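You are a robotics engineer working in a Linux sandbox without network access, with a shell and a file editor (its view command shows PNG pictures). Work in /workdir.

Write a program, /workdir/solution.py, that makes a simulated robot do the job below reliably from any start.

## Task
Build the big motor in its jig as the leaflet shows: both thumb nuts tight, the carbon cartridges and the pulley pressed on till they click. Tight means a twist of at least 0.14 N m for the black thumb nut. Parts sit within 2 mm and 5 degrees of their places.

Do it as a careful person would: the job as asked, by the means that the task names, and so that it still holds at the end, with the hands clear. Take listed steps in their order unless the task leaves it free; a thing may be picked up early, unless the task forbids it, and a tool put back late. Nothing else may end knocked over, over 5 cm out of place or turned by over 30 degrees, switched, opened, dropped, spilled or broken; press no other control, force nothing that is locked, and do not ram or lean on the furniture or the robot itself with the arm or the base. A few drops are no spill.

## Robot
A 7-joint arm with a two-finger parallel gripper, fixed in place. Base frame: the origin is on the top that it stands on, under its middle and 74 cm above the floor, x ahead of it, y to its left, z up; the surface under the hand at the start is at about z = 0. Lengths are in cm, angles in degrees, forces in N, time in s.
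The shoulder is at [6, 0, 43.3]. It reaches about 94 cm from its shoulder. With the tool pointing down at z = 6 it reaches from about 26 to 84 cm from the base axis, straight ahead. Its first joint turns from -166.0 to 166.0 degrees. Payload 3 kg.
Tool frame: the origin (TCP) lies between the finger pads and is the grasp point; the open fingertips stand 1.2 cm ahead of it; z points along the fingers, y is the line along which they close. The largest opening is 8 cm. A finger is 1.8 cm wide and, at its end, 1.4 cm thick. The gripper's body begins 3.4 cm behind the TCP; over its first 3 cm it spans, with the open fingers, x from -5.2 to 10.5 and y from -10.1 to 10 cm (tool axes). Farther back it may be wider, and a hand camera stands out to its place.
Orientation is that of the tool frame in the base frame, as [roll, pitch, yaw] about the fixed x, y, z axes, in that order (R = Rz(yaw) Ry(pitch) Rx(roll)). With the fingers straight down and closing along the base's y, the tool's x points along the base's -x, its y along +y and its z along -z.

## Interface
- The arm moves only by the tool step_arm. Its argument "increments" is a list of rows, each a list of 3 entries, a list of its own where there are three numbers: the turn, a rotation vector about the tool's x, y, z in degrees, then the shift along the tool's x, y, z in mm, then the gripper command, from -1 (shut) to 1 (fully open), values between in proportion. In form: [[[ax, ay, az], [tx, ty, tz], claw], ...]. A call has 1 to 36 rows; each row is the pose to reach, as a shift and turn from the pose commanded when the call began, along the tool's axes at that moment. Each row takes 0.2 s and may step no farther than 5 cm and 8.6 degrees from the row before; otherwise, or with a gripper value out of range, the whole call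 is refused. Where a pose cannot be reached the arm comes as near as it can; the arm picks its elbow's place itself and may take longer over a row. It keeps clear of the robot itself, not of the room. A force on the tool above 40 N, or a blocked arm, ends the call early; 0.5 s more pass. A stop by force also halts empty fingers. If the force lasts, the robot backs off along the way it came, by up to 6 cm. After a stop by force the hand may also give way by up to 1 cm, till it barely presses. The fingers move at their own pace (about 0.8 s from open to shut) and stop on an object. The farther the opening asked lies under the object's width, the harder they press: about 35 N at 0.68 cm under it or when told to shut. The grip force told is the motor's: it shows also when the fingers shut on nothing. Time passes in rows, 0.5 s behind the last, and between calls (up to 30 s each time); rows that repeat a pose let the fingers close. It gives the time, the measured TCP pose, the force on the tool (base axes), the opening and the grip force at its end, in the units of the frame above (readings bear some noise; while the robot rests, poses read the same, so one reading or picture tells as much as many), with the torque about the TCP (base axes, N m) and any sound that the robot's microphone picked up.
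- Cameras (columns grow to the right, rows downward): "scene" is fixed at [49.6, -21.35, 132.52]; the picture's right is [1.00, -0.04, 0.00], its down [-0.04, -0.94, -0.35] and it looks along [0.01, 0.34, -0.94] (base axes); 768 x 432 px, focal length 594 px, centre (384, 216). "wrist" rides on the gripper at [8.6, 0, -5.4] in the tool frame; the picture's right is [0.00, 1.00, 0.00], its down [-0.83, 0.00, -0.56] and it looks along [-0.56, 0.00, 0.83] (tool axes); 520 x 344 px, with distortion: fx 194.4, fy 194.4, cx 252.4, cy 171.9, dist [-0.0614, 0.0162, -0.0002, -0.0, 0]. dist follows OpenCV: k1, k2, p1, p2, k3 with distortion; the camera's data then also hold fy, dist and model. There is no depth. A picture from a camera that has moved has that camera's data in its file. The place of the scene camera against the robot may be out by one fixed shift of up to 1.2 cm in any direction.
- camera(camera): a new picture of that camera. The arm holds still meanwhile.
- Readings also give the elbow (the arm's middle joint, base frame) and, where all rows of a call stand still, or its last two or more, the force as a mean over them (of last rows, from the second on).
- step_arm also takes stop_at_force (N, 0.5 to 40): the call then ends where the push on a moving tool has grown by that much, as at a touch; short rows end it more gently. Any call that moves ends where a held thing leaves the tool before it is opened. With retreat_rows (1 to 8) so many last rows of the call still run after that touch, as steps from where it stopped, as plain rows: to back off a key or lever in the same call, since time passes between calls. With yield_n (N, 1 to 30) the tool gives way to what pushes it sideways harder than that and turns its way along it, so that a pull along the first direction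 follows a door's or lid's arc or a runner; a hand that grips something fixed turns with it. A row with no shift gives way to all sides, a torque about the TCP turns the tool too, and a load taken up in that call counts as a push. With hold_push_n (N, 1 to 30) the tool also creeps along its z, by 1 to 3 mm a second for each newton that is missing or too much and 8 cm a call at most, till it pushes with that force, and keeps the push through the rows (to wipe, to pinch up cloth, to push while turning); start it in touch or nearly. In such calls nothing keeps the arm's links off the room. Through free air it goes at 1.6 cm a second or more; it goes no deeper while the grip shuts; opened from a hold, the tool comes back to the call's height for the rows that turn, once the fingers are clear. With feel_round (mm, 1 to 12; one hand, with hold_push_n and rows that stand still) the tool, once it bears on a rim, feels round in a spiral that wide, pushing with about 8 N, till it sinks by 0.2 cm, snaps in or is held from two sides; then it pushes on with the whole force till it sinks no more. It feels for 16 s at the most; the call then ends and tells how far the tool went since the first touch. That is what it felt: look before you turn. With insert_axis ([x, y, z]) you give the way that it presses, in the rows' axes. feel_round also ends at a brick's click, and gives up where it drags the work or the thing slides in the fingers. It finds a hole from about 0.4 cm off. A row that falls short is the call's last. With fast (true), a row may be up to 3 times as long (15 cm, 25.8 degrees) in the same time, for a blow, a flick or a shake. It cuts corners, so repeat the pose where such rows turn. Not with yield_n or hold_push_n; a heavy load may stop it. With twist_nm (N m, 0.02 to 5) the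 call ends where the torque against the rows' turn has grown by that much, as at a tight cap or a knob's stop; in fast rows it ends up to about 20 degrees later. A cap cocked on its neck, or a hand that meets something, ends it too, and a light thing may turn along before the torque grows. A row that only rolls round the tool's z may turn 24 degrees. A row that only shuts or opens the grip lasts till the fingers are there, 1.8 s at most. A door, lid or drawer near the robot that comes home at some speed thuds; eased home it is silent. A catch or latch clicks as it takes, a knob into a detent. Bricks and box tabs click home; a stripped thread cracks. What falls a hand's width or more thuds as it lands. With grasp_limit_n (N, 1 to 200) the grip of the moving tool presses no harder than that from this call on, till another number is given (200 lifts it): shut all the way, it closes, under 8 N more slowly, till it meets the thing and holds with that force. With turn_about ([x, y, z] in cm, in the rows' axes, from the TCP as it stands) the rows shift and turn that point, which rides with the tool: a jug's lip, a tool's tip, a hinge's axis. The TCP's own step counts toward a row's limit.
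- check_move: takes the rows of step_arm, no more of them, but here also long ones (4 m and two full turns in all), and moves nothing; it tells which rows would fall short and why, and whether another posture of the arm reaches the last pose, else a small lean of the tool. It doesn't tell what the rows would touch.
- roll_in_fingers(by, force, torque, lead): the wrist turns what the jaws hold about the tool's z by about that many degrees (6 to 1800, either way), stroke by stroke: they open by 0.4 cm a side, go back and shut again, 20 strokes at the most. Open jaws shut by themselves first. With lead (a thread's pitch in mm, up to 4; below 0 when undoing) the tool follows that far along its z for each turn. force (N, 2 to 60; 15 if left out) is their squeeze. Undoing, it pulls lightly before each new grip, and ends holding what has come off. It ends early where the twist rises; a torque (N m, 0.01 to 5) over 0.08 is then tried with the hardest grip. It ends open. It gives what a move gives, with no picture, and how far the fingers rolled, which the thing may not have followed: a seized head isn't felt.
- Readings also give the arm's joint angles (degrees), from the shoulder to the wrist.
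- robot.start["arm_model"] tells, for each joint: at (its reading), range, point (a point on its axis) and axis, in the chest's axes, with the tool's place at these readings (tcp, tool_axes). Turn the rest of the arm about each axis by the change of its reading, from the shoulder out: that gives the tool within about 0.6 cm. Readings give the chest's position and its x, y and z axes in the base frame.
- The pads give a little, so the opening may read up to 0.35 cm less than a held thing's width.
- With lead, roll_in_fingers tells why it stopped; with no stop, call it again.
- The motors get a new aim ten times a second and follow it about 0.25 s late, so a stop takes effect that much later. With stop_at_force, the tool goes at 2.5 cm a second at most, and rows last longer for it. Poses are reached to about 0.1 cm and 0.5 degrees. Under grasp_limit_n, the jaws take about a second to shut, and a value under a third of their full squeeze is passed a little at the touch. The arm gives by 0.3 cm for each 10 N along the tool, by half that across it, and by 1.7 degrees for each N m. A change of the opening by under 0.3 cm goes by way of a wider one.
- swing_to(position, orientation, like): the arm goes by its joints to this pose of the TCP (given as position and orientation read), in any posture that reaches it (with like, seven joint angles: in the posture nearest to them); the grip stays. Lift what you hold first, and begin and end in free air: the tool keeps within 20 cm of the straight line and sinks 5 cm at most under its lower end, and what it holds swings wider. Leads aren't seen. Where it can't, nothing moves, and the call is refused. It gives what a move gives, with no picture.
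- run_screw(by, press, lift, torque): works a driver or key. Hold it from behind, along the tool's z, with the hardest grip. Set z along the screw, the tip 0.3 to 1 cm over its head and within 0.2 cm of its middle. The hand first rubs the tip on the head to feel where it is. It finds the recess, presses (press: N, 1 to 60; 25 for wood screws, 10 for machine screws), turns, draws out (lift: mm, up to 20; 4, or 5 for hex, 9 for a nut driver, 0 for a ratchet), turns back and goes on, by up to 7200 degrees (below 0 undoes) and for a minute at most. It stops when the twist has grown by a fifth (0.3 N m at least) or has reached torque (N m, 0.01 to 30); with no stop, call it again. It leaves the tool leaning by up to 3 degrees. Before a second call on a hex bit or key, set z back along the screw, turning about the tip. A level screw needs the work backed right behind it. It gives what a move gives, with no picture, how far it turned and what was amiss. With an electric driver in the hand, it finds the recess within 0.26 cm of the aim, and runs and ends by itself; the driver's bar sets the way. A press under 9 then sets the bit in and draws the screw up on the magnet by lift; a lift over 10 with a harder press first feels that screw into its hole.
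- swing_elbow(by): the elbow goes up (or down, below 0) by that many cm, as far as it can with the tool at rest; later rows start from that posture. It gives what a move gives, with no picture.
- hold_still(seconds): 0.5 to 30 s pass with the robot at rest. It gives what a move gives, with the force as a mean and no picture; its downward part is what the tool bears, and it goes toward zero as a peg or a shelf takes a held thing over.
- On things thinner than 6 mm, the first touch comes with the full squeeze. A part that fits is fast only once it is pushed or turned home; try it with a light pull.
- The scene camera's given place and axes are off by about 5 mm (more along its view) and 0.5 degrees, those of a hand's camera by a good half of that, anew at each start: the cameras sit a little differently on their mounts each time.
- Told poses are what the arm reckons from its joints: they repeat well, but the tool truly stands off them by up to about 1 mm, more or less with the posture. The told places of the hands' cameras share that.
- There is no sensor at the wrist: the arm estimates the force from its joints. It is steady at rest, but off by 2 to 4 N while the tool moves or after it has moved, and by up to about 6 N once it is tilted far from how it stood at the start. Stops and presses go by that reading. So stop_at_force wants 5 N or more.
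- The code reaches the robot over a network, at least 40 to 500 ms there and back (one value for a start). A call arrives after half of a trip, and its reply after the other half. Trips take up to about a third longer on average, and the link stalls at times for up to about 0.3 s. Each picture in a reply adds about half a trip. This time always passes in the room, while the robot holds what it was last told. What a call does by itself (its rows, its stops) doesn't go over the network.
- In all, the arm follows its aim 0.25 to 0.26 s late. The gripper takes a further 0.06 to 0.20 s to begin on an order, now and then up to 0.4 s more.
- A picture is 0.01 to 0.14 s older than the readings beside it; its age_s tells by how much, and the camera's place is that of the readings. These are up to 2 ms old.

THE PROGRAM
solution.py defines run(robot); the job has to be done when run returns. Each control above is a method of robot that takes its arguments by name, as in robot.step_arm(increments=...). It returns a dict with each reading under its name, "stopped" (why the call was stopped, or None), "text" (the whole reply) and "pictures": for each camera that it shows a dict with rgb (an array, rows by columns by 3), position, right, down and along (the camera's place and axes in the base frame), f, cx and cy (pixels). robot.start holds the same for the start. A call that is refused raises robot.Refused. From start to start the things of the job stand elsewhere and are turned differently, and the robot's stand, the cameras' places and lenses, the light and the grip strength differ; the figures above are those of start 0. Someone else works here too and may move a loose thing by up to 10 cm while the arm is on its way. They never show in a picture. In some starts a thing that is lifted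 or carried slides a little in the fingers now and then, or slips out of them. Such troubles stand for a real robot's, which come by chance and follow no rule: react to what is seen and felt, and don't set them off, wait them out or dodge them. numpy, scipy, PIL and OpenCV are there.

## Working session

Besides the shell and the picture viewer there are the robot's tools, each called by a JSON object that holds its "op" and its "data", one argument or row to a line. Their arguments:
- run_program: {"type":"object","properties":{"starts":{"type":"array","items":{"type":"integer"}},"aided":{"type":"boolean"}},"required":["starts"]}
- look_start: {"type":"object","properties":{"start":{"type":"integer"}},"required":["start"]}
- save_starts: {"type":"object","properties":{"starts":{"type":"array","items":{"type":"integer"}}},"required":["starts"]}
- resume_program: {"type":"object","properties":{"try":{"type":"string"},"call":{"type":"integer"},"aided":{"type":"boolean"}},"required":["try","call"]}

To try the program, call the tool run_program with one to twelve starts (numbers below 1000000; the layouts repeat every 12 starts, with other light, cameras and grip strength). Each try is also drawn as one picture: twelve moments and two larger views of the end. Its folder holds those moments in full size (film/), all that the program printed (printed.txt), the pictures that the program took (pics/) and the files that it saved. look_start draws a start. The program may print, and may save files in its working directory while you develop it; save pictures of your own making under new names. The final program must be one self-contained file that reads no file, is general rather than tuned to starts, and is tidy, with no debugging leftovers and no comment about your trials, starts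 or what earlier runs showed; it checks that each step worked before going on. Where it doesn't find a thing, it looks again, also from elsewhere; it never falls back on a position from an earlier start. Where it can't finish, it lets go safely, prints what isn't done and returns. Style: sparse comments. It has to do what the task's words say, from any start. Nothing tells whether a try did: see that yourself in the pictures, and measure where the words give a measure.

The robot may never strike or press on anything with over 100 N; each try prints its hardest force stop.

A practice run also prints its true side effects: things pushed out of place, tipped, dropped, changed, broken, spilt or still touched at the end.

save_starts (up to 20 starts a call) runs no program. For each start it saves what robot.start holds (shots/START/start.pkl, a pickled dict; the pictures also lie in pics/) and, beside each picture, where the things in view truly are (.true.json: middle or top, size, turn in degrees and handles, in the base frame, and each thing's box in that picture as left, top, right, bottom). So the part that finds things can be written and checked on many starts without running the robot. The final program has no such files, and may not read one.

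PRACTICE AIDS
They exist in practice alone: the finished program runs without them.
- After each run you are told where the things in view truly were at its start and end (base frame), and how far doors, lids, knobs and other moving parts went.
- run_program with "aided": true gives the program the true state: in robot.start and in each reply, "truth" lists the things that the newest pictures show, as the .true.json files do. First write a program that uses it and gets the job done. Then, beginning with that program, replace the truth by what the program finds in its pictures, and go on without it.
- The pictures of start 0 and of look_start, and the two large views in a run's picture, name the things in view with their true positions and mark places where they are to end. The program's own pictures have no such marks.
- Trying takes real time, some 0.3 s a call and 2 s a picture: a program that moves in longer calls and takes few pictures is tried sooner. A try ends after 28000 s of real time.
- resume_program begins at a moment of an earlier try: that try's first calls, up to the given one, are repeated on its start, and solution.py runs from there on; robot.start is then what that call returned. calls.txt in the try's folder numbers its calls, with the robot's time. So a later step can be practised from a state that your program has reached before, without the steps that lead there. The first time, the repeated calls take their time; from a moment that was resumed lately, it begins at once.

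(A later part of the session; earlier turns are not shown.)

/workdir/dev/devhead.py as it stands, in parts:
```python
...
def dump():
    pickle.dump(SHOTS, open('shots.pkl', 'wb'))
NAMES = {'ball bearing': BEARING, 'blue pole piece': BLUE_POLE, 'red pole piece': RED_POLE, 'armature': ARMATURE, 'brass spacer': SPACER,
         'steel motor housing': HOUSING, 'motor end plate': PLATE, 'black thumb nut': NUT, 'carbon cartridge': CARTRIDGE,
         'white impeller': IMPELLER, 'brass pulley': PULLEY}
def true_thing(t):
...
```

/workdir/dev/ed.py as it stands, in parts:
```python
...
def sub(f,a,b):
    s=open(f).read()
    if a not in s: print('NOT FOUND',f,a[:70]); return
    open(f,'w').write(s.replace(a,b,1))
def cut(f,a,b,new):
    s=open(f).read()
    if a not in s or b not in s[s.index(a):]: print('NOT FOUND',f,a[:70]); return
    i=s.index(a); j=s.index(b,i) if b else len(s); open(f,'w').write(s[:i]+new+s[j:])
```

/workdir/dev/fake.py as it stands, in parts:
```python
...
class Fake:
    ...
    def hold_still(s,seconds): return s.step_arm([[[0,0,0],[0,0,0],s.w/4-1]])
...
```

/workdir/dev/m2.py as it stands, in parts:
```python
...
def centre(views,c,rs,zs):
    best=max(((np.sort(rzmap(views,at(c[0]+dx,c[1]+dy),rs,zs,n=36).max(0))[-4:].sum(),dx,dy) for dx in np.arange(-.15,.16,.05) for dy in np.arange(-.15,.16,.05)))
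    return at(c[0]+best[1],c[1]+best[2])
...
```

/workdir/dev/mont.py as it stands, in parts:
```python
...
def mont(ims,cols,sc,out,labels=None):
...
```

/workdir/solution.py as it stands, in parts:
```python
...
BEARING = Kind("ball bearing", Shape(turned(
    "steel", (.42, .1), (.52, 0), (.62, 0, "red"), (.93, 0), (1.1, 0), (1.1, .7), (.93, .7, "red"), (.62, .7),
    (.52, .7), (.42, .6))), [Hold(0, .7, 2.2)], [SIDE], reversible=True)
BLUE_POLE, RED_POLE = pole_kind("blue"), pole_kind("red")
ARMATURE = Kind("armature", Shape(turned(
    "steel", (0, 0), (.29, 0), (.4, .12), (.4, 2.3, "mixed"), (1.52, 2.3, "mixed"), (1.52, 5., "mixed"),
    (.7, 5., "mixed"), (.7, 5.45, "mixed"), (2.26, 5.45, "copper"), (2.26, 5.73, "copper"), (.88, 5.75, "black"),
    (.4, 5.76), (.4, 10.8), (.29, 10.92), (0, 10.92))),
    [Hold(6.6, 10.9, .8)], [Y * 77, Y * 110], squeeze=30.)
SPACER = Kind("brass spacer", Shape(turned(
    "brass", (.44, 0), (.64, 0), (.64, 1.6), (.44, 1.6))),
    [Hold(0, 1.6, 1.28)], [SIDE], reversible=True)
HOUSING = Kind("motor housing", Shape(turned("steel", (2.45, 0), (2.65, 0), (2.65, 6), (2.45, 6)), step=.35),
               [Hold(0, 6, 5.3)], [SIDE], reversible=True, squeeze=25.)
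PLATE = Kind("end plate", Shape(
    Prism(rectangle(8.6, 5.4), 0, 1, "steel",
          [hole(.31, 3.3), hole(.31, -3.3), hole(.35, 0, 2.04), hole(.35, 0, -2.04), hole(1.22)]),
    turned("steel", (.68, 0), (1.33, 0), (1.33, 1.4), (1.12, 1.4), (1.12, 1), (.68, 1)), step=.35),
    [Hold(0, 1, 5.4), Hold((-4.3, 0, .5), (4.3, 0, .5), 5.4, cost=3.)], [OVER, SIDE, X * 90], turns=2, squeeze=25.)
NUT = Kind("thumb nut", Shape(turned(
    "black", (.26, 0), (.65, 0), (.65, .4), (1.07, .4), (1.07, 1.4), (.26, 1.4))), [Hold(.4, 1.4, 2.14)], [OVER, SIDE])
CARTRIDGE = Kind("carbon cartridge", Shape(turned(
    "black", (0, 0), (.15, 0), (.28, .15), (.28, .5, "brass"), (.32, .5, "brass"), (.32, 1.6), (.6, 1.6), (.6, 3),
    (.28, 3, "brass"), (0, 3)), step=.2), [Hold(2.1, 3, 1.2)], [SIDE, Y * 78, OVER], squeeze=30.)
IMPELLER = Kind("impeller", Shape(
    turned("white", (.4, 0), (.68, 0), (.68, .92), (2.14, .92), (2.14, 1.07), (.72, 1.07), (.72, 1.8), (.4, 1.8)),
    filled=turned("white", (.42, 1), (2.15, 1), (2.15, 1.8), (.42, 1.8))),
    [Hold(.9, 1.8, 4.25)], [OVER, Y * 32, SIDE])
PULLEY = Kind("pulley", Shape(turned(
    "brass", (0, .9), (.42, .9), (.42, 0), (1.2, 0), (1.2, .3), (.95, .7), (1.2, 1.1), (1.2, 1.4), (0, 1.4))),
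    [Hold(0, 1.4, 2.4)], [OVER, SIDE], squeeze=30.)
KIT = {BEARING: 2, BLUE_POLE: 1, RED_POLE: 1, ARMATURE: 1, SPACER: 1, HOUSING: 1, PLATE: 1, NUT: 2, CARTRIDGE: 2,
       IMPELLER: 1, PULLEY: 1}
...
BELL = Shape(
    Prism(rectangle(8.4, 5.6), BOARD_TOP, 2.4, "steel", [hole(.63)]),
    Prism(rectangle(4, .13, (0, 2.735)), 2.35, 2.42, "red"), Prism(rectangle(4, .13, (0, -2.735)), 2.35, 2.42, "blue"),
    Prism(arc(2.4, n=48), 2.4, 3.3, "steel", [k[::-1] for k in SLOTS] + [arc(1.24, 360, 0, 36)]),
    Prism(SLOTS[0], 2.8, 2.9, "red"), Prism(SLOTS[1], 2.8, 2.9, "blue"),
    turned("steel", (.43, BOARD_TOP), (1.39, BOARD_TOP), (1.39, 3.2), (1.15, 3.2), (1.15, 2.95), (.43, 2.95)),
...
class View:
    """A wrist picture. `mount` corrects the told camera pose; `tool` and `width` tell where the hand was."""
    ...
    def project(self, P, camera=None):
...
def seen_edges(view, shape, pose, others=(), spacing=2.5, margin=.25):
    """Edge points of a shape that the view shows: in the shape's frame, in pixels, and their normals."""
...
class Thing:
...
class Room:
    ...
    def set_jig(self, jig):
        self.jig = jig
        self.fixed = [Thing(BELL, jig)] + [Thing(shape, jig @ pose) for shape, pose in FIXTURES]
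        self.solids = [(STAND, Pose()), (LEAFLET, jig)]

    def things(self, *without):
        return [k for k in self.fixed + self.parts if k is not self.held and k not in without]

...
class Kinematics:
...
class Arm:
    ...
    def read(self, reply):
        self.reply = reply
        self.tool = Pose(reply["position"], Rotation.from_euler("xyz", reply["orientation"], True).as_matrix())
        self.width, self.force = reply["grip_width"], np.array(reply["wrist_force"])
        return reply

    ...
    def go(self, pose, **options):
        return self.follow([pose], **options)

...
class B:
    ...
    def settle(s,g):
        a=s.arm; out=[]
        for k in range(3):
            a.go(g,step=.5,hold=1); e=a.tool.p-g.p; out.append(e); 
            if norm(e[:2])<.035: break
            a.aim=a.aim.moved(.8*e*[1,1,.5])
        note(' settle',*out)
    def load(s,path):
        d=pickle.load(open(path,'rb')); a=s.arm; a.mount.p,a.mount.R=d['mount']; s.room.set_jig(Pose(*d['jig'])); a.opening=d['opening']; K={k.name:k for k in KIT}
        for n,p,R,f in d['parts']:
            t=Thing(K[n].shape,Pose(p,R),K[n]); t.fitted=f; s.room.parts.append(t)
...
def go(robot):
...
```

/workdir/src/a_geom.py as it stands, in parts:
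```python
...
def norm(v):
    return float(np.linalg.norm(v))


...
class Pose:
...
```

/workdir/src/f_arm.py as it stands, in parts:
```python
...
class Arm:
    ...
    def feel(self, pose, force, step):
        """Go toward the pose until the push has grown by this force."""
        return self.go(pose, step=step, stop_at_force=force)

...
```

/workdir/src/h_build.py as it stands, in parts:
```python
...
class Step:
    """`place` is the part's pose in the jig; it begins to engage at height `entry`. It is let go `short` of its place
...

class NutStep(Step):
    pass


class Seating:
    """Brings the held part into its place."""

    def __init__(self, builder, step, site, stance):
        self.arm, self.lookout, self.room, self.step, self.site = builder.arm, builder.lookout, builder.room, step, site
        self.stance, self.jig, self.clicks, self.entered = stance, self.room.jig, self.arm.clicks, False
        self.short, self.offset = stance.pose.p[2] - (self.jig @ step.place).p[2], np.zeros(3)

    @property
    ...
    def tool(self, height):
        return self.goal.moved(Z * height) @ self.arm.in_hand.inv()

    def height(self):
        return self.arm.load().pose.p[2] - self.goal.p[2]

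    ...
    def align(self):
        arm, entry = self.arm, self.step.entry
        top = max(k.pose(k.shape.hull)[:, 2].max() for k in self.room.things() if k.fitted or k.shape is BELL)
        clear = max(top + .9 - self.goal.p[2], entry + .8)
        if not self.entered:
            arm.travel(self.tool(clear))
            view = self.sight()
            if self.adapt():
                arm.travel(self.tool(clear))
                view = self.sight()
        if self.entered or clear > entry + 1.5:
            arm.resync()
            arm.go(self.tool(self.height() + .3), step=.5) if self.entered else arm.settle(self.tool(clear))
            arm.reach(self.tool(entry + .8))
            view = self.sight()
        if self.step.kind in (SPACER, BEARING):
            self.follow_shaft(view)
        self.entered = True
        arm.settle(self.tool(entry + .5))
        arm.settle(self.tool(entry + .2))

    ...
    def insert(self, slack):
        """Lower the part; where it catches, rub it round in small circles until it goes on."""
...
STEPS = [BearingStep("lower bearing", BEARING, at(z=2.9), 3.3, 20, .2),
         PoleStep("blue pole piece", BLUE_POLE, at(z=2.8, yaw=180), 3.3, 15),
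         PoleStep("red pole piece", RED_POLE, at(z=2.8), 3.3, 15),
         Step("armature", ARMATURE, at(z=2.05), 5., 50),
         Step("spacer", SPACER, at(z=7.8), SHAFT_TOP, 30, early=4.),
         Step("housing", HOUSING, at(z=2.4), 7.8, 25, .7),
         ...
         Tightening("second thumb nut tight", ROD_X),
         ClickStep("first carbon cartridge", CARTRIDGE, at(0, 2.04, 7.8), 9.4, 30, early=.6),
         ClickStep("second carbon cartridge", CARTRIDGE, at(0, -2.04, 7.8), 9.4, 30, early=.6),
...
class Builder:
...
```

```bash
cd /workdir; cat src/e_find.py; sed -n 108,141p dev/e8.py | cut -c1-200 | grep -n -A14 "class Count"
```

```text
# ---------------------------------------------------------------- finding parts

# A line of tints (log R/G and log B/G, against the wood's), its breadth, the span of log brightness,
# and how much it counts against a material if it looks like the ground.
MATERIALS = {
    "red": ((1., .2), (.55, .05), .15, (-2.6, .3), 1.), "blue": ((-.7, .92), (-.35, .52), .1, (-2., .4), 1.),
    "brass": ((.02, -.3), (.22, -1.5), .1, (-1.5, 1.2), .7), "copper": ((.18, -.12), (.36, -.3), .08, (-1.2, .7), .7),
    "black": ((-.24, .35), (.05, -.05), .08, (-3., -.7), 1.), "white": ((-.19, .28), (-.1, .14), .04, (-.6, 1.), .7),
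    "steel": ((-.23, .37), (-.1, .14), .04, (-.9, 1.4), .6), "mirror": ((-.25, .36), (0, 0), .05, (-1.5, 1.4), .1),
    "race": ((-.2, .33), (.3, .27), .08, (-1.2, 1.2), .7), "seal": ((.08, .28), (.6, .27), .08, (-1.3, .5), 1.),
    "mixed": ((-.25, .33), (.3, -.2), .1, (-2., -.3), .5), "ribbed": ((-.19, .28), (-.1, .14), .04, (-.9, 1.), .7)}
CHANNEL = {name: k for k, name in enumerate(MATERIALS)}
CLUTTER, SHOWN, EDGES, SLANTS = *range(len(MATERIALS), len(MATERIALS) + 3), 8
TABLE_TINT, WOOD_TINTS = (-.27, .32), ((.18, -.33), (.3, -.48))


def tints(rgb):
    level = np.log(rgb + 3)
    return level[..., ::2] - level[..., 1:2], level[..., 1]


def likeness(tint, a, b, breadth):
    a, run = np.float32(a), np.float32(b) - np.float32(a)
    u, v = tint[..., 0] - a[0], tint[..., 1] - a[1]
    share = np.clip((u * run[0] + v * run[1]) / max(run @ run, 1e-6), 0, 1)
    return np.exp(((u - share * run[0]) ** 2 + (v - share * run[1]) ** 2) / (-2 * breadth ** 2))


def between(x, low, high, soft=.2):
    return np.clip(np.minimum(x - low, high - x) / soft + 1, 0, 1)


def dots(view, P, radius):
    """Where balls round these points show."""
    mask, Q = np.zeros(view.size[::-1], np.uint8), view.camera.local(P)
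    ahead = Q[:, 2] > .4 * np.hypot(Q[:, 0], Q[:, 1]) + .5
    sizes = np.round(2 * radius * view.focal[0] / Q[ahead, 2] + 2).astype(int)
    uv = np.round(view.project(P[ahead])).astype(np.int32)
    for size in np.unique(sizes):
        cv2.polylines(mask, np.repeat(uv[sizes == size, None], 2, 1), False, 1, int(size))
    return mask > 0


class Clues:
    """What each pixel of a view says for a material, for clutter and for an edge of each slant."""

    def __init__(self, view, room):
        self.view, self.outlines = view, {}
        tint, level = tints(view.smooth)
        tint = tint - room.wood
        rays = view.rays(2)
        eye = room.jig.local(view.camera.p)
        rays = rays @ room.jig.R
        spot, low = (eye + rays * ((eye[2] - z) / np.maximum(-rays[:, 2:], .05)) for z in (BOARD_TOP, 0))
        on_board = view.spread(BOARD.distance(spot * (1, 1, 0)) < 0, 2)
        off_limits = (WORKSPACE.distance(spot) > 0) | (LABEL.distance(spot) < .01)
        off_limits |= ~view.shows(view.camera.p + 30 * rays @ room.jig.R.T, .2, -9)
        for solid, pose in room.solids:
            off_limits |= solid.hides(pose.local(room.jig(low)), pose.local(view.camera.p), .3)
        ground = np.where(on_board, likeness(tint, (0, 0), (0, 0), .05), likeness(tint, TABLE_TINT, TABLE_TINT, .035))
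        self.hidden = view.spread(off_limits, 2) | dots(view, room.jig(BOARD_RIMS), .15)
        self.hidden[[0, -1]] = self.hidden[:, [0, -1]] = True
        weight = cv2.resize(ground * ~self.hidden + 1e-4, None, fx=.125, fy=.125, interpolation=cv2.INTER_AREA)
        coarse = cv2.resize(level, weight.shape[::-1], interpolation=cv2.INTER_AREA)
        light = cv2.GaussianBlur(weight * coarse, (0, 0), 4) / cv2.GaussianBlur(weight, (0, 0), 4)
        level = level - cv2.resize(light, level.shape[::-1])
        ground = np.minimum(1.3 * ground, 1) * between(level, -.45, .45, .25)
        layers = [(1 - ground) * (1.5 * likeness(tint, a, b, breadth) * between(level, *span) - .5) - doubt * ground
                  for a, b, breadth, span, doubt in MATERIALS.values()]
        steps = self.steps(view)
        busy = cv2.blur(np.max(steps, 0), (7, 7))
        for name, cap in (("ribbed", 1.5 * busy), ("white", 1 - 1.3 * busy)):
            layers[CHANNEL[name]] = np.minimum(layers[CHANNEL[name]], cap)
        self.layers = (100 * np.stack(layers + [1 - ground, np.ones_like(ground)] + steps)).astype(np.int8)
        self.cover([])

    @staticmethod
    def steps(view):
        gx, gy = (cv2.Sobel(view.smooth, -1, *k, scale=1 / 8) for k in ((1, 0), (0, 1)))
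        xx, xy, yy = (gx * gx).sum(2), (gx * gy).sum(2), (gy * gy).sum(2)
        floor, layers = 12 + .25 * cv2.blur(view.smooth.mean(2), (5, 5)), []
        for a in np.arange(SLANTS) * np.pi / SLANTS:
            c, s = float(np.cos(a)), float(np.sin(a))
            across = np.maximum(c * c * xx + 2 * c * s * xy + s * s * yy, 0)
            step = np.sqrt(across) * (across / (xx + yy + 1e-3)) ** 2 / floor
            layers.append(np.clip(cv2.dilate(step, CROSS) / .12 - .7, -.6, 1))
        return layers

    def cover(self, things):
        """Leave out of account what these things explain."""
        self.open = ~self.hidden
        for thing in things:
            self.explain(thing)

    def explain(self, thing):
        if thing.pose not in self.outlines:
            self.outlines[thing.pose] = np.flatnonzero(dots(self.view, thing.pose(thing.shape.points), .28))
        self.open.flat[self.outlines[thing.pose]] = False

    def read(self, channels, uv):
        height, width = self.hidden.shape
        u, v = (np.clip(uv[..., k] + .5, 0, n - 1).astype(np.int32) for k, n in enumerate((width, height)))
        index = v * width + u
        return self.layers.take(index + channels * (height * width)) * self.open.take(index)

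    def marks(self, kind, poses):
        """Stencil points of a part in these poses, with their channels and weights and the pose each belongs to."""
        found = [stencil_for(kind, pose, self.view.camera.p) for pose in poses]
        P, T, channels, weights = (np.concatenate(k) for k in zip(*found))
        uv = self.view.project(P)
        along = self.view.project(P + .02 * T) - uv
        slant = np.round(np.arctan2(-along[:, 0], along[:, 1]) * SLANTS / np.pi).astype(int) % SLANTS
        channels = (channels + slant * (channels == EDGES)).astype(np.int32)
        return P, uv, channels, weights, np.cumsum([0] + [len(k[0]) for k in found[:-1]])

    def slide(self, kind, poses, shifts):
        """Evidence for each pose at each of the level shifts."""
        P, uv, channels, weights, firsts = self.marks(kind, poses)
        slopes = np.stack([self.view.project(P + k) - self.view.project(P - k) for k in (X, Y)]).reshape(2, -1) / 2
        spots = (shifts[:, :2].astype(np.float32) @ slopes.astype(np.float32)).reshape(len(shifts), -1, 2)
        return np.add.reduceat(self.read(channels, spots + uv.astype(np.float32)) * (weights / 100), firsts, 1)

    def weigh(self, kind, pose):
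        """The evidence for a part, the most that this view could give, and the most if nothing were hidden."""
        _, uv, channels, weights, _ = self.marks(kind, [pose])
        most = weights.clip(0)
        return np.array([self.read(channels, uv) @ weights / 100, self.read(SHOWN, uv) @ most / 100, most.sum()])


CROSS = cv2.getStructuringElement(cv2.MORPH_CROSS, (3, 3))
BOARD_RIMS = Convex(BOARD.corners.clip((-99, -99, 0))).rims(.2)


@functools.cache
def stencil(shape, azimuth, tilt, distance):
    """Points on the faces, on the edges and just outside a shape as seen from one side."""
    eye = shape.middle + distance * rot(Z * azimuth) @ rot(Y * tilt) @ Z
    facing = np.sum(shape.normals * unit(eye - shape.points), 1)
    faces = np.flatnonzero(facing > .15)
    area = shape.areas[faces] * facing[faces]
    faces = faces[np.searchsorted(np.cumsum(area), (np.arange(60) + .5) / 60 * area.sum())]
    faces = faces[~shape.hides(shape.points[faces] + .05 * shape.normals[faces], eye)]
    step = max(.2, shape.radius / 9)
    P, T = shape.edges(eye, step)
    ray = unit(P - eye)
    length = step * np.linalg.norm(np.cross(T, ray), axis=1)
    beside = np.stack([P + k * unit(np.cross(T, ray)) for k in (.4, -.4)])
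    behind = (beside + 2 * shape.radius * unit(beside - eye)).reshape(-1, 3)
    clear = ~shape.hides(behind, eye).reshape(2, -1)
    points = np.vstack([shape.points[faces], P, beside[clear]])
    tangents = np.vstack([np.tile(X, (len(faces), 1)), T, np.tile(X, (clear.sum(), 1))])
    channels = np.r_[[CHANNEL[k] for k in shape.materials[faces]], [EDGES] * len(P), [CLUTTER] * clear.sum()]
    weights = np.r_[[area.sum() / 60] * len(faces), length * np.where(clear.any(0), .45, .2),
                    -.2 * np.tile(length, (2, 1))[clear]]
    return points, tangents, channels.astype(int), weights.astype(np.float32)


def stencil_for(kind, pose, eye):
    x, y, z = pose.local(eye) - kind.shape.middle
    azimuth, tilt = math.degrees(math.atan2(y, x)), math.degrees(math.atan2(math.hypot(x, y), z))
    if kind.turns:
        key = 15 * round(azimuth / 15), 12 * round(tilt / 12)
    else:
        key, pose = (0, 6 * round(tilt / 6)), pose @ at(yaw=azimuth)
    points, tangents, channels, weights = stencil(kind.shape, *key, 12 if math.hypot(x, y, z) < 18 else 26)
    return pose(points), tangents @ pose.R.T, channels, weights


class Finder:
    """Explains a set of views by the parts that stand or lie about."""
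    TILE = 4.

    def __init__(self, room, views):
        self.room, self.clues = room, [Clues(view, room) for view in views]
        self.cover()

    def cover(self, *without):
        for k in self.clues:
            k.cover(self.room.things(*without))

    def nearest(self, point, count=4):
        seeing = [k for k in self.clues if k.view.shows(point[None], -.5)[0] and norm(k.view.camera.p - point) < 48]
        return sorted(seeing, key=lambda k: norm(k.view.camera.p - point))[:count]

    def judge(self, thing):
        """Notes the evidence for a thing, which share of the possible that is, and how much of it was in view."""
        evidence, possible, whole = sum((k.weigh(thing.kind, thing.pose) for k in self.nearest(thing.middle)),
                                        np.zeros(3))
        views = max(1, len(self.nearest(thing.middle)))
        thing.evidence, thing.quality = evidence / views, evidence / max(possible, .3 * whole, 1e-3)
        thing.seen = possible / max(whole, 1e-3) * views
        return thing

    def polish(self, thing, spread=(.5, .5, .04, .2, .2, 10), reaches=(3, 2, 1.5, 1.5)):
        views, others = [k.view for k in self.nearest(thing.middle)], self.room.before(thing)
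        thing.hits = np.zeros(0)
        if views:
            thing.pose = refine(thing.shape, thing.pose, views, spread, others=others, reaches=reaches)
            thing.hits = agreement(thing.shape, thing.pose, views, others)
        return self.judge(thing)

    def study(self, thing, raised=False):
        """Settle from close views how a part rests: on the ground or, if `raised`, perhaps on something else."""
        kind, dice = thing.kind, np.random.default_rng(0)
        poses = [k.pose for k in self.guesses(thing.middle * (1, 1, 0), kind, kind.rests, 1.)]
        poses += [k.turned(Z * 180, k(kind.shape.middle)) for k in poses if abs(k.axis[2]) < .9 and not kind.reversible]
        level = [self.polish(Thing(kind.shape, k, kind)) for k in poses + [thing.pose] * (raised or not poses)]
        count, most = (max(3, *k) for k in ([len(k.hits) for k in level], [k.evidence for k in level]))

        def merit(k):
            return np.sum(k.hits - .35) / count + .3 * k.evidence / most + .03 * (k.pose.axis[2] > .9)

        def freed(pose):
            return self.polish(Thing(kind.shape, pose, kind), (.5, .5, .4, 10, 10, 10), (5, 3, 2, 1.5, 1.5))

        level.sort(key=merit, reverse=True)
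        loose = [freed(k.pose) for k in level[:2]]
        for _ in range(30 * (level[0].hits.sum() < .45 * len(level[0].hits) and level[0].quality > .2)):
            kick = dice.normal(size=6) * np.repeat([.3, 15], 3)
            loose.append(freed(nudged(max(loose, key=merit).pose, kick, kind.shape.middle)))
        self.dbg = [(k, merit(k)) for k in level + loose]  #dev
        best = max((k for k in loose if raised or self.room.supports(k)), key=merit, default=level[0])
        differs = angle(best.pose.R[2], level[0].pose.R[2]) > 4.5 or abs(best.middle[2] - level[0].middle[2]) > .4
        return best if differs and merit(best) > merit(level[0]) + .1 else level[0]

    def spots(self):
        """Middles of the tiles in which something unexplained shows."""
        low, high = WORKSPACE.corners.min(0), WORKSPACE.corners.max(0)
        grid = np.mgrid[low[0]:high[0]:.4, low[1]:high[1]:.4].reshape(2, -1).T
        P = self.room.jig(lifted(grid, 0))
        P[:, 2], busy = self.room.floor(P), np.zeros(len(P), bool)
        for height in (.6, 2.2, 5.):
            clutter, shown = np.zeros((2, len(P)))
            for k in self.clues:
                near = np.linalg.norm(P - k.view.camera.p, axis=1) < 42
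                near &= k.view.camera.local(P)[:, 2] > 6
                uv = k.view.project(P[near] + Z * height)
                clutter[near] += k.read(CLUTTER, uv)
                shown[near] += k.read(SHOWN, uv)
            busy |= (shown >= 100 * min(2, len(self.clues))) & (clutter > .72 * shown)
        tiles, counts = np.unique(np.round(grid[busy] / self.TILE), axis=0, return_counts=True)
        return list(self.room.jig(lifted(tiles[counts > 1] * self.TILE, 0)))

    def guesses(self, spot, kind, rests, reach=TILE / 2 + .7):
        """The likeliest place of a part near this spot, for each way that it may rest."""
        clues = self.nearest(spot + Z * (self.room.floor(spot) + 1), 3)
        step = .25 if kind.shape.radius < 2 else .35
        shifts = lifted(np.mgrid[-reach:reach + .01:step, -reach:reach + .01:step].reshape(2, -1).T, 0)
        floors, found = self.room.floor(spot + shifts, .3), []
        for rest, floor in itertools.product(rests if clues else [], np.unique(floors)):
            span = 360 // kind.turns if kind.turns and abs(rest[2, 2]) > .99 else 360 * (abs(rest[2, 2]) < .99)
            yaws = np.arange(0, span or 1, 15 if kind.shape.radius < 3 else 9)
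            poses = [kind.resting(rot(Z * yaw) @ rest, spot[:2], floor) for yaw in yaws]
            level = shifts[floors == floor]
            evidence = sum(k.slide(kind, poses, level) for k in clues)
            best = np.unravel_index(evidence.argmax(), evidence.shape)
            found.append(self.judge(Thing(kind.shape, poses[best[1]].moved(level[best[0]]), kind)))
        return found

    def likely(self, spot, kind):
        """Whether enough of the part's main colour shows near this spot."""
        reach = self.TILE / 2 + kind.shape.radius / 2
        P = spot + lifted(np.mgrid[-reach:reach:.3, -reach:reach:.3].reshape(2, -1).T, self.room.floor(spot) + 1)
        areas = [(k.read(CHANNEL[kind.colour], k.view.project(P)) > 30).sum() * .09 for k in self.nearest(P.mean(0), 3)]
        return max(areas, default=0) > .25 * kind.shape.radius

    def accept(self, guesses, least):
        """Take the guesses that explain most, one by one, as long as each still adds something."""
        taken, guesses = [], [k for k in guesses if k.quality > least - .15]
        polished = set()
        while guesses:
            best = max(guesses, key=lambda k: k.evidence)
            if best not in polished:
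                polished.add(self.polish(best))
                continue
            guesses.remove(best)
            if best.quality > least and best.seen > .8 and self.room.lacks(best.kind) and self.room.has_room_for(best):
                taken.append(best)
                self.room.parts.append(best)
                for k in self.clues:
                    k.explain(best)
                guesses = [self.judge(k) if norm(k.middle - best.middle) < 15 else k for k in guesses]
                guesses = [k for k in guesses if k.quality > least - .15 and self.room.lacks(k.kind)]
        return taken

    def search(self):
        pegs = [Thing(BEARING.shape, self.room.jig @ at(*xy, PEG_SHOULDER), BEARING) for xy in PEGS]
        taken = self.accept([self.judge(k) for k in pegs], .3)
        for lying, least in ((False, .5), (True, .22)):
            taken += self.accept([guess for spot in self.spots() for kind in KIT
                                  if self.room.lacks(kind) and self.likely(spot, kind)
                                  for guess in self.guesses(spot, kind, [k for k in kind.rests
                                                                         if lying or abs(k[2, 2]) > .99])], least)
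        return taken


def find_jig(views):
    """The jig's rough pose and the tint of its board, or None."""
    size, centre = 161, np.array([50., 0.])
    P = lifted(np.mgrid[:size, :size][::-1].reshape(2, -1).T - size // 2 + centre, BOARD_TOP)
    seen = [(k.shows(P), tints(sample(k.smooth, k.project(P)))[0]) for k in views]
    votes = sum(shown * (2 * likeness(tint, *WOOD_TINTS, .11) - 1) for shown, tint in seen)
    wood = np.clip(votes, -1, 1).reshape(size, size).astype(np.float32)
    found = []
    for yaw in range(0, 180, 2):
        warp = cv2.getRotationMatrix2D((size // 2, size // 2), yaw, 1)
        upright = cv2.warpAffine(wood, warp, (size, size))
        inner, outer = (cv2.boxFilter(upright, -1, k, normalize=False) for k in ((73, 33), (81, 41)))
        _, score, _, spot = cv2.minMaxLoc(2 * inner - outer)
        found.append((score, yaw, cv2.invertAffineTransform(warp) @ (*spot, 1) - size // 2 + centre))
    score, yaw, middle = max(found, key=lambda k: k[0])
    if score < .4 * 72 * 32:
        return None
    shape = Group([(PLANK, Pose()), (BELL, Pose())] + FIXTURES, BOARD.corners.mean(0))
    jigs = [refine(shape, at(*middle, 0, k) @ at(*-shape.middle[:2]), views, [2, 2, .05, .05, .05, 3],
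                   reaches=(6, 5, 4, 3, 2, 2)) for k in (yaw, yaw + 180)]
    jig = max(jigs, key=lambda k: agreement(shape, k, views).mean())
    on_board = BOARD.distance(jig.local(P) * (1, 1, 0)) < -.9
    return at(*jig.p[:2], 0, jig.yaw), np.median(np.vstack([tint[shown & on_board] for shown, tint in seen]), 0)
```

```bash
cd /workdir; grep -n "Count" -A10 dev/*.py | cut -c1-230 | head -40; grep -n "def tail" -A4 dev/*.py | cut -c1-230| head; grep -n "def truth" -A6 dev/e8.py | cut -c1-230; cat dev/ed.py; cat dev/mont.py dev/om.py | cut -c1-220; ls runs | tail -5; ls runs/019*
```

```text
dev/e7.py:70:class Count:
dev/e7.py-71-    def __init__(s,r): s.r=r; s.n=0; s.start=r.start; s.Refused=r.Refused
dev/e7.py-72-    def __getattr__(s,k):
dev/e7.py-73-        def f(**kw): s.n+=1; return getattr(s.r,k)(**kw)
dev/e7.py-74-        return f
dev/e7.py-75-def run(robot):
dev/e7.py:76:    try: go(Count(robot))
dev/e7.py-77-    except Exception: traceback.print_exc()
dev/e7.py-78-    finally: dump()
dev/e7.py-79-def press(b,t,en,seat,force=15):
dev/e7.py-80-    a,room=b.arm,b.room; top=(room.jig@seat)(Z*t.shape.height)
dev/e7.py-81-    a.fingers(en.opening); room.held=None; a.shift(Z*1.,step=.5); a.fingers(1.05)
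dev/e7.py-82-    g=Pose(top+Z*1.2,a.aim.R); r=a.go(g.moved(-Z*.5),step=.15,stop_at_force=force); note('  press',r and r[:30],a.tool.p-g.p,a.force); a.shift(Z*.8,step=.5); a.resync()
dev/e7.py-83-def go(robot):
dev/e7.py-84-    b=B(robot); b.setup(); a=b.arm
dev/e7.py-85-    for i,step in enumerate(STEPS[:8]):
dev/e7.py-86-        b.save(f'state{i}')
--
dev/e8.py:81:class Count:
dev/e8.py-82-    def __init__(s,r):
dev/e8.py-83-        s.r=r; s.n=0; s.start=r.start; s.Refused=r.Refused
dev/e8.py-84-        if 'wrist' not in r.start['pictures']:
dev/e8.py-85-            old=pickle.load(open('/workdir/shots/2/start.pkl','rb')); s.start=old; s.now=r.start
dev/e8.py-86-    def __getattr__(s,k):
dev/e8.py-87-        def f(**kw):
dev/e8.py-88-            s.n+=1; r=getattr(s.r,k)(**kw)
dev/e8.py-89-            if 'heard' in r['text']: note('   HEARD',[x for x in r['text'].split('\n') if 'heard' in x],r.get('heard'),r['t'])
dev/e8.py-90-            return r
dev/e8.py-91-        return f
--
dev/e8.py:93:    try: go(Count(robot))
dev/e8.py-94-    except Exception: traceback.print_exc()
dev/e8.py-95-    finally: dump()
dev/e8.py-96-
dev/e8.py-97-def press(b,t,en,seat,force=15,opening=1.05,deep=.5):
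dev/e8.py-98-    a,room=b.arm,b.room; top=(room.jig@seat)(Z*t.shape.height)
dev/e8.py-99-    a.fingers(en.opening); room.held=None; a.shift(Z*(top[2]+1.7-a.tool.p[2]),step=.5); a.fingers(opening)
dev/e8.py-100-    g=Pose(top+Z*1.2,a.aim.R); b.settle(g.moved(Z*.5)); r=a.go(g.moved(-Z*deep),step=.1,stop_at_force=force); note('  press',r and r[:30],a.tool.p-g.p,a.force,a.reply['text'][-200:] if force>15 else ''); a.shift(Z*.8
dev/e8.py-101-def insert(b,step,tool,J,goal,slack=.2):
dev/e8.py-102-    a=b.arm; seat=step[1].p[2]
dev/e8.py:122:def tail(rep):
dev/e8.py-123-    t=rep['text']; return ' | '.join(k for k in t.split('\n') if not any(k.startswith(p) for p in ('t:','position','orientation','wrist_force','mean force','ft_torque','grip','joint','elbow','chest')))[:400]
dev/e8.py-124-def tz(b): return np.array(b.arm.reply['ft_torque'])[2]
dev/e8.py-125-def nutyaw(b,x):
dev/e8.py-126-    r=b.arm.read(b.robot.hold_still(seconds=.5))
77:    def truth(s,t):
78-        r=s.arm.read(s.robot.hold_still(seconds=.5))
79-        for u in r.get('truth',[]):
80-            if NAMES.get(u['name']) is t.kind and norm((u['centre']-s.room.jig.p)[:2])<5: note('  TRUE',np.round(s.room.jig.local(u['centre']),2),u['yaw'],u['tilt'],u['foot_top_z'])
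81-class Count:
82-    def __init__(s,r):
83-        s.r=r; s.n=0; s.start=r.start; s.Refused=r.Refused
import os; os.chdir('/workdir')
def sub(f,a,b):
    s=open(f).read()
    if a not in s: print('NOT FOUND',f,a[:70]); return
    open(f,'w').write(s.replace(a,b,1))
def cut(f,a,b,new):
    s=open(f).read()
    if a not in s or b not in s[s.index(a):]: print('NOT FOUND',f,a[:70]); return
    i=s.index(a); j=s.index(b,i) if b else len(s); open(f,'w').write(s[:i]+new+s[j:])
import sys,pickle,cv2,numpy as np
def mont(ims,cols,sc,out,labels=None):
    ims=[cv2.resize(np.ascontiguousarray(i),None,fx=sc,fy=sc,interpolation=cv2.INTER_CUBIC) for i in ims]
    h=max(i.shape[0] for i in ims); w=max(i.shape[1] for i in ims)
    rows=(len(ims)+cols-1)//cols
    M=np.zeros((rows*h,cols*w,3),np.uint8)
    for k,i in enumerate(ims):
        if labels: cv2.putText(i,str(labels[k]),(3,14),0,.5,(255,255,0),1)
        M[k//cols*h:k//cols*h+i.shape[0],k%cols*w:k%cols*w+i.shape[1]]=i
    cv2.imwrite(out,M[:,:,::-1])
if __name__=='__main__':
    S=pickle.load(open(sys.argv[1]+'/shots.pkl','rb'))
    idx=eval(sys.argv[2]); idx=list(idx) if idx is not None else range(len(S))
    cols=int(sys.argv[3]); sc=float(sys.argv[4])
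    flip=len(sys.argv)>5 and 'f' in sys.argv[5]
    crop=eval(sys.argv[6]) if len(sys.argv)>6 else None
    ims=[S[i]['rgb'] for i in idx]
    if crop: ims=[i[crop[1]:crop[3],crop[0]:crop[2]] for i in ims]
    if flip: ims=[i[::-1,::-1] for i in ims]
    mont(ims,cols,sc,'/workdir/pics/v.png',[f"{i} {S[i].get('tag','')}" for i in idx])
    print(len(S))
import glob,cv2,sys; sys.path.insert(0,'/workdir/dev'); from mont import mont
F=sorted(glob.glob('/tmp/o_*.png')); mont([cv2.imread(f)[...,::-1] for f in F],int(sys.argv[1]),1,'/workdir/pics/v.png',[f[7:-4] for f in F])
015_start38
016_start38
017_start38
018_start38
019_start38
calls.txt
film
film.png
log.txt
pics
printed.txt
shots.pkl
solution.py
state12.pkl
state13.pkl
state14.pkl
state8.pkl
```

```bash
cd /workdir; head -5 runs/019_start38/calls.txt | cut -c1-160; wc -l runs/019_start38/calls.txt; tail -2 runs/019_start38/calls.txt | cut -c1-160; tail -1 runs/019_start38/log.txt; grep STATE runs/019_start38/log.txt runs/015_start38/log.txt | tail -12; ls runs/019_start38/pics | head -4; cat dev/lib.py | cut -c1-200; df -h /workdir | tail -1
```

```text
1 0.1 s check_move
2 6.3 s step_arm
3 6.6 s camera
4 6.7 s check_move
5 10.0 s step_arm
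476 runs/019_start38/calls.txt
475 676.3 s camera
476 677.4 s hold_still
end 237
runs/019_start38/log.txt:STATE 8 2
runs/019_start38/log.txt:STATE 12 179
runs/019_start38/log.txt:STATE 13 206
runs/015_start38/log.txt:STATE 1 2
runs/015_start38/log.txt:STATE 2 33
runs/015_start38/log.txt:STATE 3 67
runs/015_start38/log.txt:STATE 4 90
runs/015_start38/log.txt:STATE 5 115
runs/015_start38/log.txt:STATE 6 138
runs/015_start38/log.txt:STATE 7 163
280_wrist.json
280_wrist.png
283_wrist.json
283_wrist.png
import glob,pickle,sys,os
for f in sorted(glob.glob('/workdir/src/*.py')):
    exec(compile(open(f).read(),f,'exec'))
sys.path.insert(0,'/workdir/dev')
from mont import mont
def load(run,mount=None):
    S=pickle.load(open(f'/workdir/runs/{run}/shots.pkl','rb')); mount=mount or Pose()
    V=[]
    for s in S:
        v=View(s,Pose(s['p'],s['R']),s['w'],mount); v.tag=s.get('tag'); v.raw=s; V.append(v)
    return V
def overlay(v,items,half=None,sc=4,centre=None,flip=True,margin=.25,others=()):
    uvs=[seen_edges(v,sh,po,others,spacing=2.5,margin=margin)[1] for sh,po in items]
    c=v.project(items[0][1](items[0][0].middle)) if centre is None else np.array(centre)
    if half is None: half=int(items[0][0].radius*v.scale(items[0][1](items[0][0].middle))*1.2+5)
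    o=np.round(c-half).astype(int)
    im=cv2.warpAffine(v.rgb,np.array([[1/sc,0,o[0]],[0,1/sc,o[1]]],float),(int(2*half*sc),)*2,flags=cv2.INTER_CUBIC|cv2.WARP_INVERSE_MAP).clip(0,255)
    im=(255*(im/255)**.75).astype(np.uint8)
    for uv,col in zip(uvs,[(0,255,0),(0,255,255),(255,0,255),(255,255,0)]*9):
        for p in uv: cv2.circle(im,tuple(np.round((p-o)*sc*16).astype(int).tolist()),16,col,-1,cv2.LINE_AA,4)
    return np.ascontiguousarray(im[::-1,::-1]) if flip else im
def rzmap(views,pose,rs,zs,a0=0,a1=360,n=72):
    ring=arc(1,a0,a1,n); out=np.zeros((len(zs),len(rs)))
    for v in views:
        P=np.zeros((len(zs),len(rs),n,3)); P[...,:2]=rs[None,:,None,None]*ring; P[...,2]=zs[:,None,None]
        uv=v.project(pose(P)); t=unit(v.project(pose(P+.01*lifted(ring[:,::-1]*(-1,1),0)))-uv); nn=t[...,::-1]*(1,-1)
        a,b=sample(v.rgb,uv+.5*nn),sample(v.rgb,uv-.5*nn)
        out+=np.sqrt(np.linalg.norm(a-b,axis=-1)/(12+.25*(a+b).mean(-1)/2)).mean(-1)
    return out/len(views)
def peaks(M,rs,zs,k=10):
    from scipy.ndimage import maximum_filter
    m=(M==maximum_filter(M,7)); idx=np.argwhere(m); idx=idx[np.argsort(-M[m])][:k]
    return [(round(rs[j],2),round(zs[i],2),round(M[i,j],2)) for i,j in idx]
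for f in ('devhead','truth'): exec(compile(open(f'/workdir/dev/{f}.py').read(),f,'exec'))
def dataset(s):
    c=pickle.load(open('/workdir/dev/cal.pkl','rb'))[s]; mount=Pose(*c[:2]); jig=Pose(*c[2:]); V=load(f'009_start{s}',mount)
    room=Room(); true_room(room,s%12); d=jig.p-room.jig.p; room.set_jig(jig)
    for t in room.parts: t.pose=t.pose.moved(d)
    return V,room
def close_views(V,t):
    return [v for v in V if v.tag==t.kind.name and angle(v.camera.axis,t.middle-v.camera.p)<8]
KINDS={k.name:k for k in KIT}
def shots(run):
    S=pickle.load(open(f'/workdir/runs/{run}/shots.pkl','rb')); V=[]
    for s in S:
        v=View(s,Pose(s['p'],s['R']),s['w'],Pose(*s['mount'])); v.tag=s.get('tag'); v.raw=s; V.append(v)
    return V
def show(v,half=70,sc=3.5,dz=2.,draw=True):
    items=[(KINDS[n].shape,Pose(p,R)) for n,p,R in v.raw.get('fit',[])]+([(BELL,Pose(*v.raw['jig']))] if 'jig' in v.raw else [])
    im=overlay(v,items if draw and items else [(BELL,at(0,0,-900))],half=half,sc=sc,centre=v.project(v.tool(Z*dz)),margin=.12)
    cv2.putText(im,v.tag,(3,14),0,.5,(255,255,0),1); return im
/dev/vda        252G  2.4G   79G   3% /
```

```bash
cd /workdir; cp dev/devhead.py dev/devhead_old.py
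cat > dev/tail.py <<'E'


import pickle, time, traceback, resource
NAMES = {'ball bearing': BEARING, 'blue pole piece': BLUE_POLE, 'red pole piece': RED_POLE, 'armature': ARMATURE, 'brass spacer': SPACER,
         'steel motor housing': HOUSING, 'motor end plate': PLATE, 'black thumb nut': NUT, 'carbon cartridge': CARTRIDGE,
         'white impeller': IMPELLER, 'brass pulley': PULLEY}
KINDS = {k.name: k for k in KIT}
class D:
    shots, calls, step, aided, truth = 0, 0, 'jig', False, []
def fmt(k):
    if isinstance(k, np.ndarray): return '[' + ' '.join(f'{x:.2f}' for x in k.flat) + ']'
    return f'{k:.2f}' if isinstance(k, (float, np.floating)) else str(k)
def note(*a):
    with open('log.txt', 'a') as f: print(*map(fmt, a), f'#{D.shots - 1}', file=f)
def record(*a):
    with open('rec.pkl', 'ab') as f: pickle.dump(a, f)
def fitted(kind, pose): record('fit', D.shots - 1, kind.name, pose.p, pose.R)
def anchored(jig, arm): record('jig', D.shots - 1, jig.p, jig.R)
def tail(rep):
    return ' | '.join(k for k in rep['text'].split('\n') if not k.startswith(('t:', 'position', 'orientation', 'wrist_force', 'mean force', 'ft_torque', 'grip', 'joint', 'elbow', 'chest', 'truth')))[:300]
def truth_of(arm, thing):
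    us = [u for u in D.truth if NAMES.get(u['name']) is thing.kind]
    if us:
        u = min(us, key=lambda u: norm(u['centre'] - thing.middle))
        note('  TRUE', (u['centre'] - thing.middle) @ arm.room.jig.R, u['yaw'], u['tilt'])
def state(arm):
    room = arm.room
    return dict(mount=(arm.mount.p, arm.mount.R), jig=room.jig and (room.jig.p, room.jig.R), wood=getattr(room, 'wood', None), aim=(arm.aim.p, arm.aim.R),
                opening=arm.opening, squeeze=arm.squeeze, lens=(arm.lens.p, arm.lens.R), clicks=arm.clicks,
                parts=[(t.kind.name, t.pose.p, t.pose.R, t.fitted, t.moves, t.misses) for t in room.parts],
                held=room.parts.index(room.held) if room.held in room.parts else None, in_hand=arm.in_hand and (arm.in_hand.p, arm.in_hand.R))
def restore(room, s):
    room.set_jig(Pose(*s['jig'])); room.wood = s['wood']; room.parts = []
    for n, p, R, f, mv, ms in s['parts']:
        t = Thing(KINDS[n].shape, Pose(p, R), KINDS[n]); t.fitted, t.moves, t.misses = f, mv, ms; room.parts.append(t)
    room.held = None if s['held'] is None else room.parts[s['held']]
def mark(b, step):
    D.step = step.name
    pickle.dump(dict(state(b.arm), step=STEPS.index(step), leads=b.lookout.leads, calls=D.calls), open(f'state{D.calls}.pkl', 'wb'))
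    note('STEP', STEPS.index(step), step.name, 'call', D.calls, 't', b.arm.reply['t'], 'cpu', time.process_time(), 'MB', resource.getrusage(0).ru_maxrss // 1024)
_look = Arm.look
def look(self):
    v = _look(self); c = v.told
    D.shots += 1
    if D.aided: D.truth = self.robot.hold_still(seconds=.5).get('truth', [])
    record('shot', D.shots - 1, dict(rgb=v.rgb.astype(np.uint8), position=c.p, right=c.R[:, 0], down=c.R[:, 1], along=c.R[:, 2], f=v.focal[0], fy=v.focal[1],
           cx=v.centre[0] + .5, cy=v.centre[1] + .5, dist=v.dist, p=v.tool.p, R=v.tool.R, w=v.width, tag=D.step, state=state(self), truth=D.truth, t=self.reply['t']))
    return v
Arm.look = look
class Count:
    def __init__(s, r):
        s.r, s.start, s.Refused = r, r.start, r.Refused
        if 'wrist' not in r.start['pictures']: s.start = pickle.load(open('/workdir/shots/2/start.pkl', 'rb'))
    def __getattr__(s, k):
        def f(**kw):
            D.calls += 1; r = getattr(s.r, k)(**kw)
            if r.get('heard'): note('   HEARD', r.get('heard'), r['t'])
            if r.get('stopped') and not str(r['stopped']).startswith(('touch', 'the push')): note('   STOPPED', tail(r))
            return r
        return f
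RESUME = None
_run = run
def run(robot):
    D.aided = 'truth' in robot.start
    robot = Count(robot)
    try:
        if RESUME:
            s = pickle.load(open(RESUME, 'rb')); D.calls = s['calls']
            def found(self): return []
            def init(b, robot, _init=Builder.__init__):
                _init(b, robot); a = b.arm; restore(b.room, s); a.read(robot.hold_still(seconds=.5))
                a.mount.p, a.mount.R = s['mount']; a.aim, a.opening, a.squeeze, a.lens = Pose(*s['aim']), s['opening'], s['squeeze'], Pose(*s['lens'])
                b.lookout.leads, b.lookout.find_jig = s['leads'], lambda: []
                def once(views=()): del b.lookout.survey
                b.lookout.survey = once
                b.first = s['step']
            Builder.__init__ = init
            _attempt = Builder.attempt
            Builder.attempt = lambda b, step: STEPS.index(step) < b.first or _attempt(b, step)
        _run(robot)
    except BaseException:
        traceback.print_exc(); note('CRASH', traceback.format_exc()[-900:])
    note('END call', D.calls, 'cpu', time.process_time(), 'MB', resource.getrusage(0).ru_maxrss // 1024)
E
cat > dev/mk.sh <<'E'
#!/bin/bash
# dev build; optional argument: state file to resume from
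cd /workdir; cat src/*.py dev/tail.py > solution.py
[ -n "$1" ] && sed -i "s#^RESUME = None#RESUME = '/workdir/$1'#" solution.py
python3 -m py_compile solution.py && python3 -m pyflakes solution.py 2>/dev/null | head; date
E
cat > dev/final.sh <<'E'
#!/bin/bash
cd /workdir; cat src/*.py | grep -v '#dev$' > solution.py; python3 -m py_compile solution.py && wc -l solution.py; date
E
chmod +x dev/*.sh
cat > dev/rl.py <<'E'
# replay helpers: from rl import *
import glob,pickle,sys,os
for f in sorted(glob.glob('/workdir/src/*.py'))+['/workdir/dev/tail.py']:
    exec(compile(open(f).read(),f,'exec'))
sys.path.insert(0,'/workdir/dev')
from mont import mont
def note(*a): print(*map(fmt,a))
def record(*a): pass
def folder(run): return sorted(glob.glob(f'/workdir/runs/{run}*'))[-1]
def rec(run):
    V={}
    with open(folder(run)+'/rec.pkl','rb') as f:
        while True:
            try: a=pickle.load(f)
            except Exception: break
            if a[0]=='shot':
                s=a[2]; v=View(s,Pose(s['p'],s['R']),s['w'],Pose(*s['state']['mount'])); v.raw=s; v.tag=s['tag']; v.fits=[]; v.n=a[1]; V[a[1]]=v
            elif a[0]=='fit': V[a[1]].fits.append((KINDS[a[2]].shape,Pose(*a[3:])))
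            elif a[0]=='jig': V[a[1]].fits.append((BELL,Pose(*a[2:])))
    return V
def room_at(v):
    room=Room(); restore(room,v.raw['state']); return room
class Still(Arm):
    def __init__(s,v):
        st=v.raw['state']; s.room=room_at(v); s.kinematics=Kinematics(pickle.load(open('/workdir/shots/2/start.pkl','rb'))); s.mount=v.mount
        s.tool,s.width,s.aim,s.opening,s.lens=v.tool,v.width,Pose(*st['aim']),st['opening'],Pose(*st['lens']); s.in_hand=st['in_hand'] and Pose(*st['in_hand']); s.look=lambda:v
    def reaches(s,p): return True
def overlay(v,items,half=70,sc=3.5,centre=None,flip=True,margin=.12,others=()):
    uvs=[seen_edges(v,sh,po,others,spacing=2.5,margin=margin)[1] for sh,po in items]
    c=v.project(items[0][1](items[0][0].middle) if centre is None else centre)
    o=np.round(c-half).astype(int)
    im=cv2.warpAffine(v.rgb,np.array([[1/sc,0,o[0]],[0,1/sc,o[1]]],float),(int(2*half*sc),)*2,flags=cv2.INTER_CUBIC|cv2.WARP_INVERSE_MAP).clip(0,255)
    im=(255*(im/255)**.75).astype(np.uint8)
    for uv,col in zip(uvs,[(0,255,0),(0,255,255),(255,0,255),(255,255,0)]*9):
        for p in uv: cv2.circle(im,tuple(np.round((p-o)*sc*16).astype(int).tolist()),16,col,-1,cv2.LINE_AA,4)
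    return np.ascontiguousarray(im[::-1,::-1]) if flip else im
def show(V,idx,cols=3,half=70,sc=3,dz=2.,draw=True,parts=False,centre=None):
    ims=[]
    for i in idx:
        v=V[i]; items=list(v.fits)+([(t.shape,t.pose) for t in room_at(v).things() if t.kind] if parts else [])
        ims.append(overlay(v,items if draw else [],half,sc,v.tool(Z*dz) if centre is None else centre) if half else v.rgb[::-1,::-1])
    mont(ims,cols,1 if half else sc,'/workdir/pics/v.png',[f'{i} {V[i].tag}' for i in idx])
E
PYTHONPATH=dev python3 - <<'E'
from ed import *
f='src/h_build.py'
cut(f,'class NutStep(Step):','class Seating:','')
s=open(f).read().replace('NutStep(','Step('); open(f,'w').write(s)
sub(f,"""            arm.go(self.tool(self.height() + .3), step=.5) if self.entered else arm.settle(self.tool(clear))
""","""            if self.entered:
                arm.go(self.tool(self.height() + .3), step=.5)
            else:
                arm.settle(self.tool(clear))
""")
E
dev/mk.sh; python3 -c "import pyflakes" ; cat dev/fake.py | cut -c1-200; head -22 src/a_geom.py
```

```text
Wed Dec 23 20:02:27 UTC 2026
"""kinematic stand-in, to catch slips in the code before a real run"""
import pickle,sys,numpy as np,json
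from scipy.spatial.transform import Rotation as Ro
class Fake:
    class Refused(Exception): pass
    def __init__(s,n):
        s.start=pickle.load(open(f'/workdir/shots/{n}/start.pkl','rb'))
        s.start['truth']=json.load(open(f'/workdir/shots/{n}/pics/000_scene.true.json'))['things']
        s.p=np.array(s.start['position']); s.R=Ro.from_euler('xyz',s.start['orientation'],True).as_matrix(); s.t=0; s.w=8;s.calls=0
        c=s.start['pictures']['wrist']; s.c={k:s.R.T@(np.array(c[k])-(s.p if k=='position' else 0)) for k in ('position','right','down','along')}
    def step_arm(s,increments,**k):
        assert len(increments)<=36
        la,lt=np.zeros(3),np.zeros(3)
        for a,t,g in increments:
            d=np.degrees((Ro.from_rotvec(la,True).inv()*Ro.from_rotvec(a,True)).as_rotvec())
            assert np.linalg.norm(np.subtract(t,lt))<=50 and (np.linalg.norm(d)<=8.6 or np.linalg.norm(d[:2])<.1 and abs(d[2])<=24); la,lt=a,t
        s.p=s.p+s.R@t/10; s.R=s.R@Ro.from_rotvec(a,True).as_matrix(); s.t+=.2*len(increments)+.7; s.w=max(1,4*(g+1)); s.calls+=1
        return dict(s.start,position=s.p,orientation=Ro.from_matrix(s.R).as_euler('xyz',True),t=s.t,grip_width=s.w,text='')
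    def hold_still(s,seconds): return s.step_arm([[[0,0,0],[0,0,0],s.w/4-1]])
    def roll_in_fingers(s,**k): return s.hold_still(1)
    def check_move(s,increments): return dict(text='ok')
    def camera(s,camera):
        c=dict(s.start['pictures'][camera]); c.update({k:s.R@v+(s.p if k=='position' else 0) for k,v in s.c.items()}); return dict(pictures={camera:c},text='')
if __name__=='__main__':
    import os; sys.path.insert(0,'/workdir'); os.chdir('/tmp'); import solution
    for n in eval(sys.argv[1]): solution.run(Fake(n))
import functools
import itertools
import math

import cv2
import numpy as np
from scipy.spatial import ConvexHull
from scipy.spatial.transform import Rotation

X, Y, Z = np.eye(3)


# ---------------------------------------------------------------- geometry

def unit(v):
    v = np.asarray(v, float)
    return v / np.maximum(np.linalg.norm(v, axis=-1, keepdims=True), 1e-12)


def norm(v):
    return float(np.linalg.norm(v))
Traceback (most recent call last):
  File "<string>", line 1, in <module>
    import pyflakes
ModuleNotFoundError: No module named 'pyflakes'
```

```bash
cd /workdir; cat > dev/lint.py <<'E'
import dis,builtins,types,sys,re
src=open('/workdir/solution.py').read(); code=compile(src,'s','exec'); g={'__name__':'x'}; exec(code,g)
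attrs=set()
def walk(c):
    for i in dis.get_instructions(c):
        if i.opname=='LOAD_GLOBAL' and i.argval not in g and not hasattr(builtins,i.argval): print('undefined',i.argval,c.co_name)
    for k in c.co_consts:
        if isinstance(k,types.CodeType): walk(k)
walk(code)
for m in re.finditer(r'^\s*(?:def|class) (\w+)|^([A-Z_]+) =',src,re.M):
    n=m.group(1) or m.group(2)
    if len(re.findall(r'\b'+n+r'\b',src))<2 and not n.startswith('__') and n!='run': print('unused',n)
E
python3 dev/lint.py; (for i in $(seq 1 200); do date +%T; free -m | sed -n 2p; ps -eo pcpu,rss,cmd --sort=-rss | head -4 | cut -c1-100; sleep 20; done > /tmp/mem.log 2>&1 &) ; sleep 1; cat /tmp/mem.log
```

```text
20:02:39
Mem:            3984         387        3539          13         279        3597
%CPU   RSS CMD
 0.2 13388 /process_api --firecracker-init --addr 0.0.0.0:2024 --max-ws-buffer-size 32768 --block-lo
 0.0  5188 bash /dev/fd/3
```

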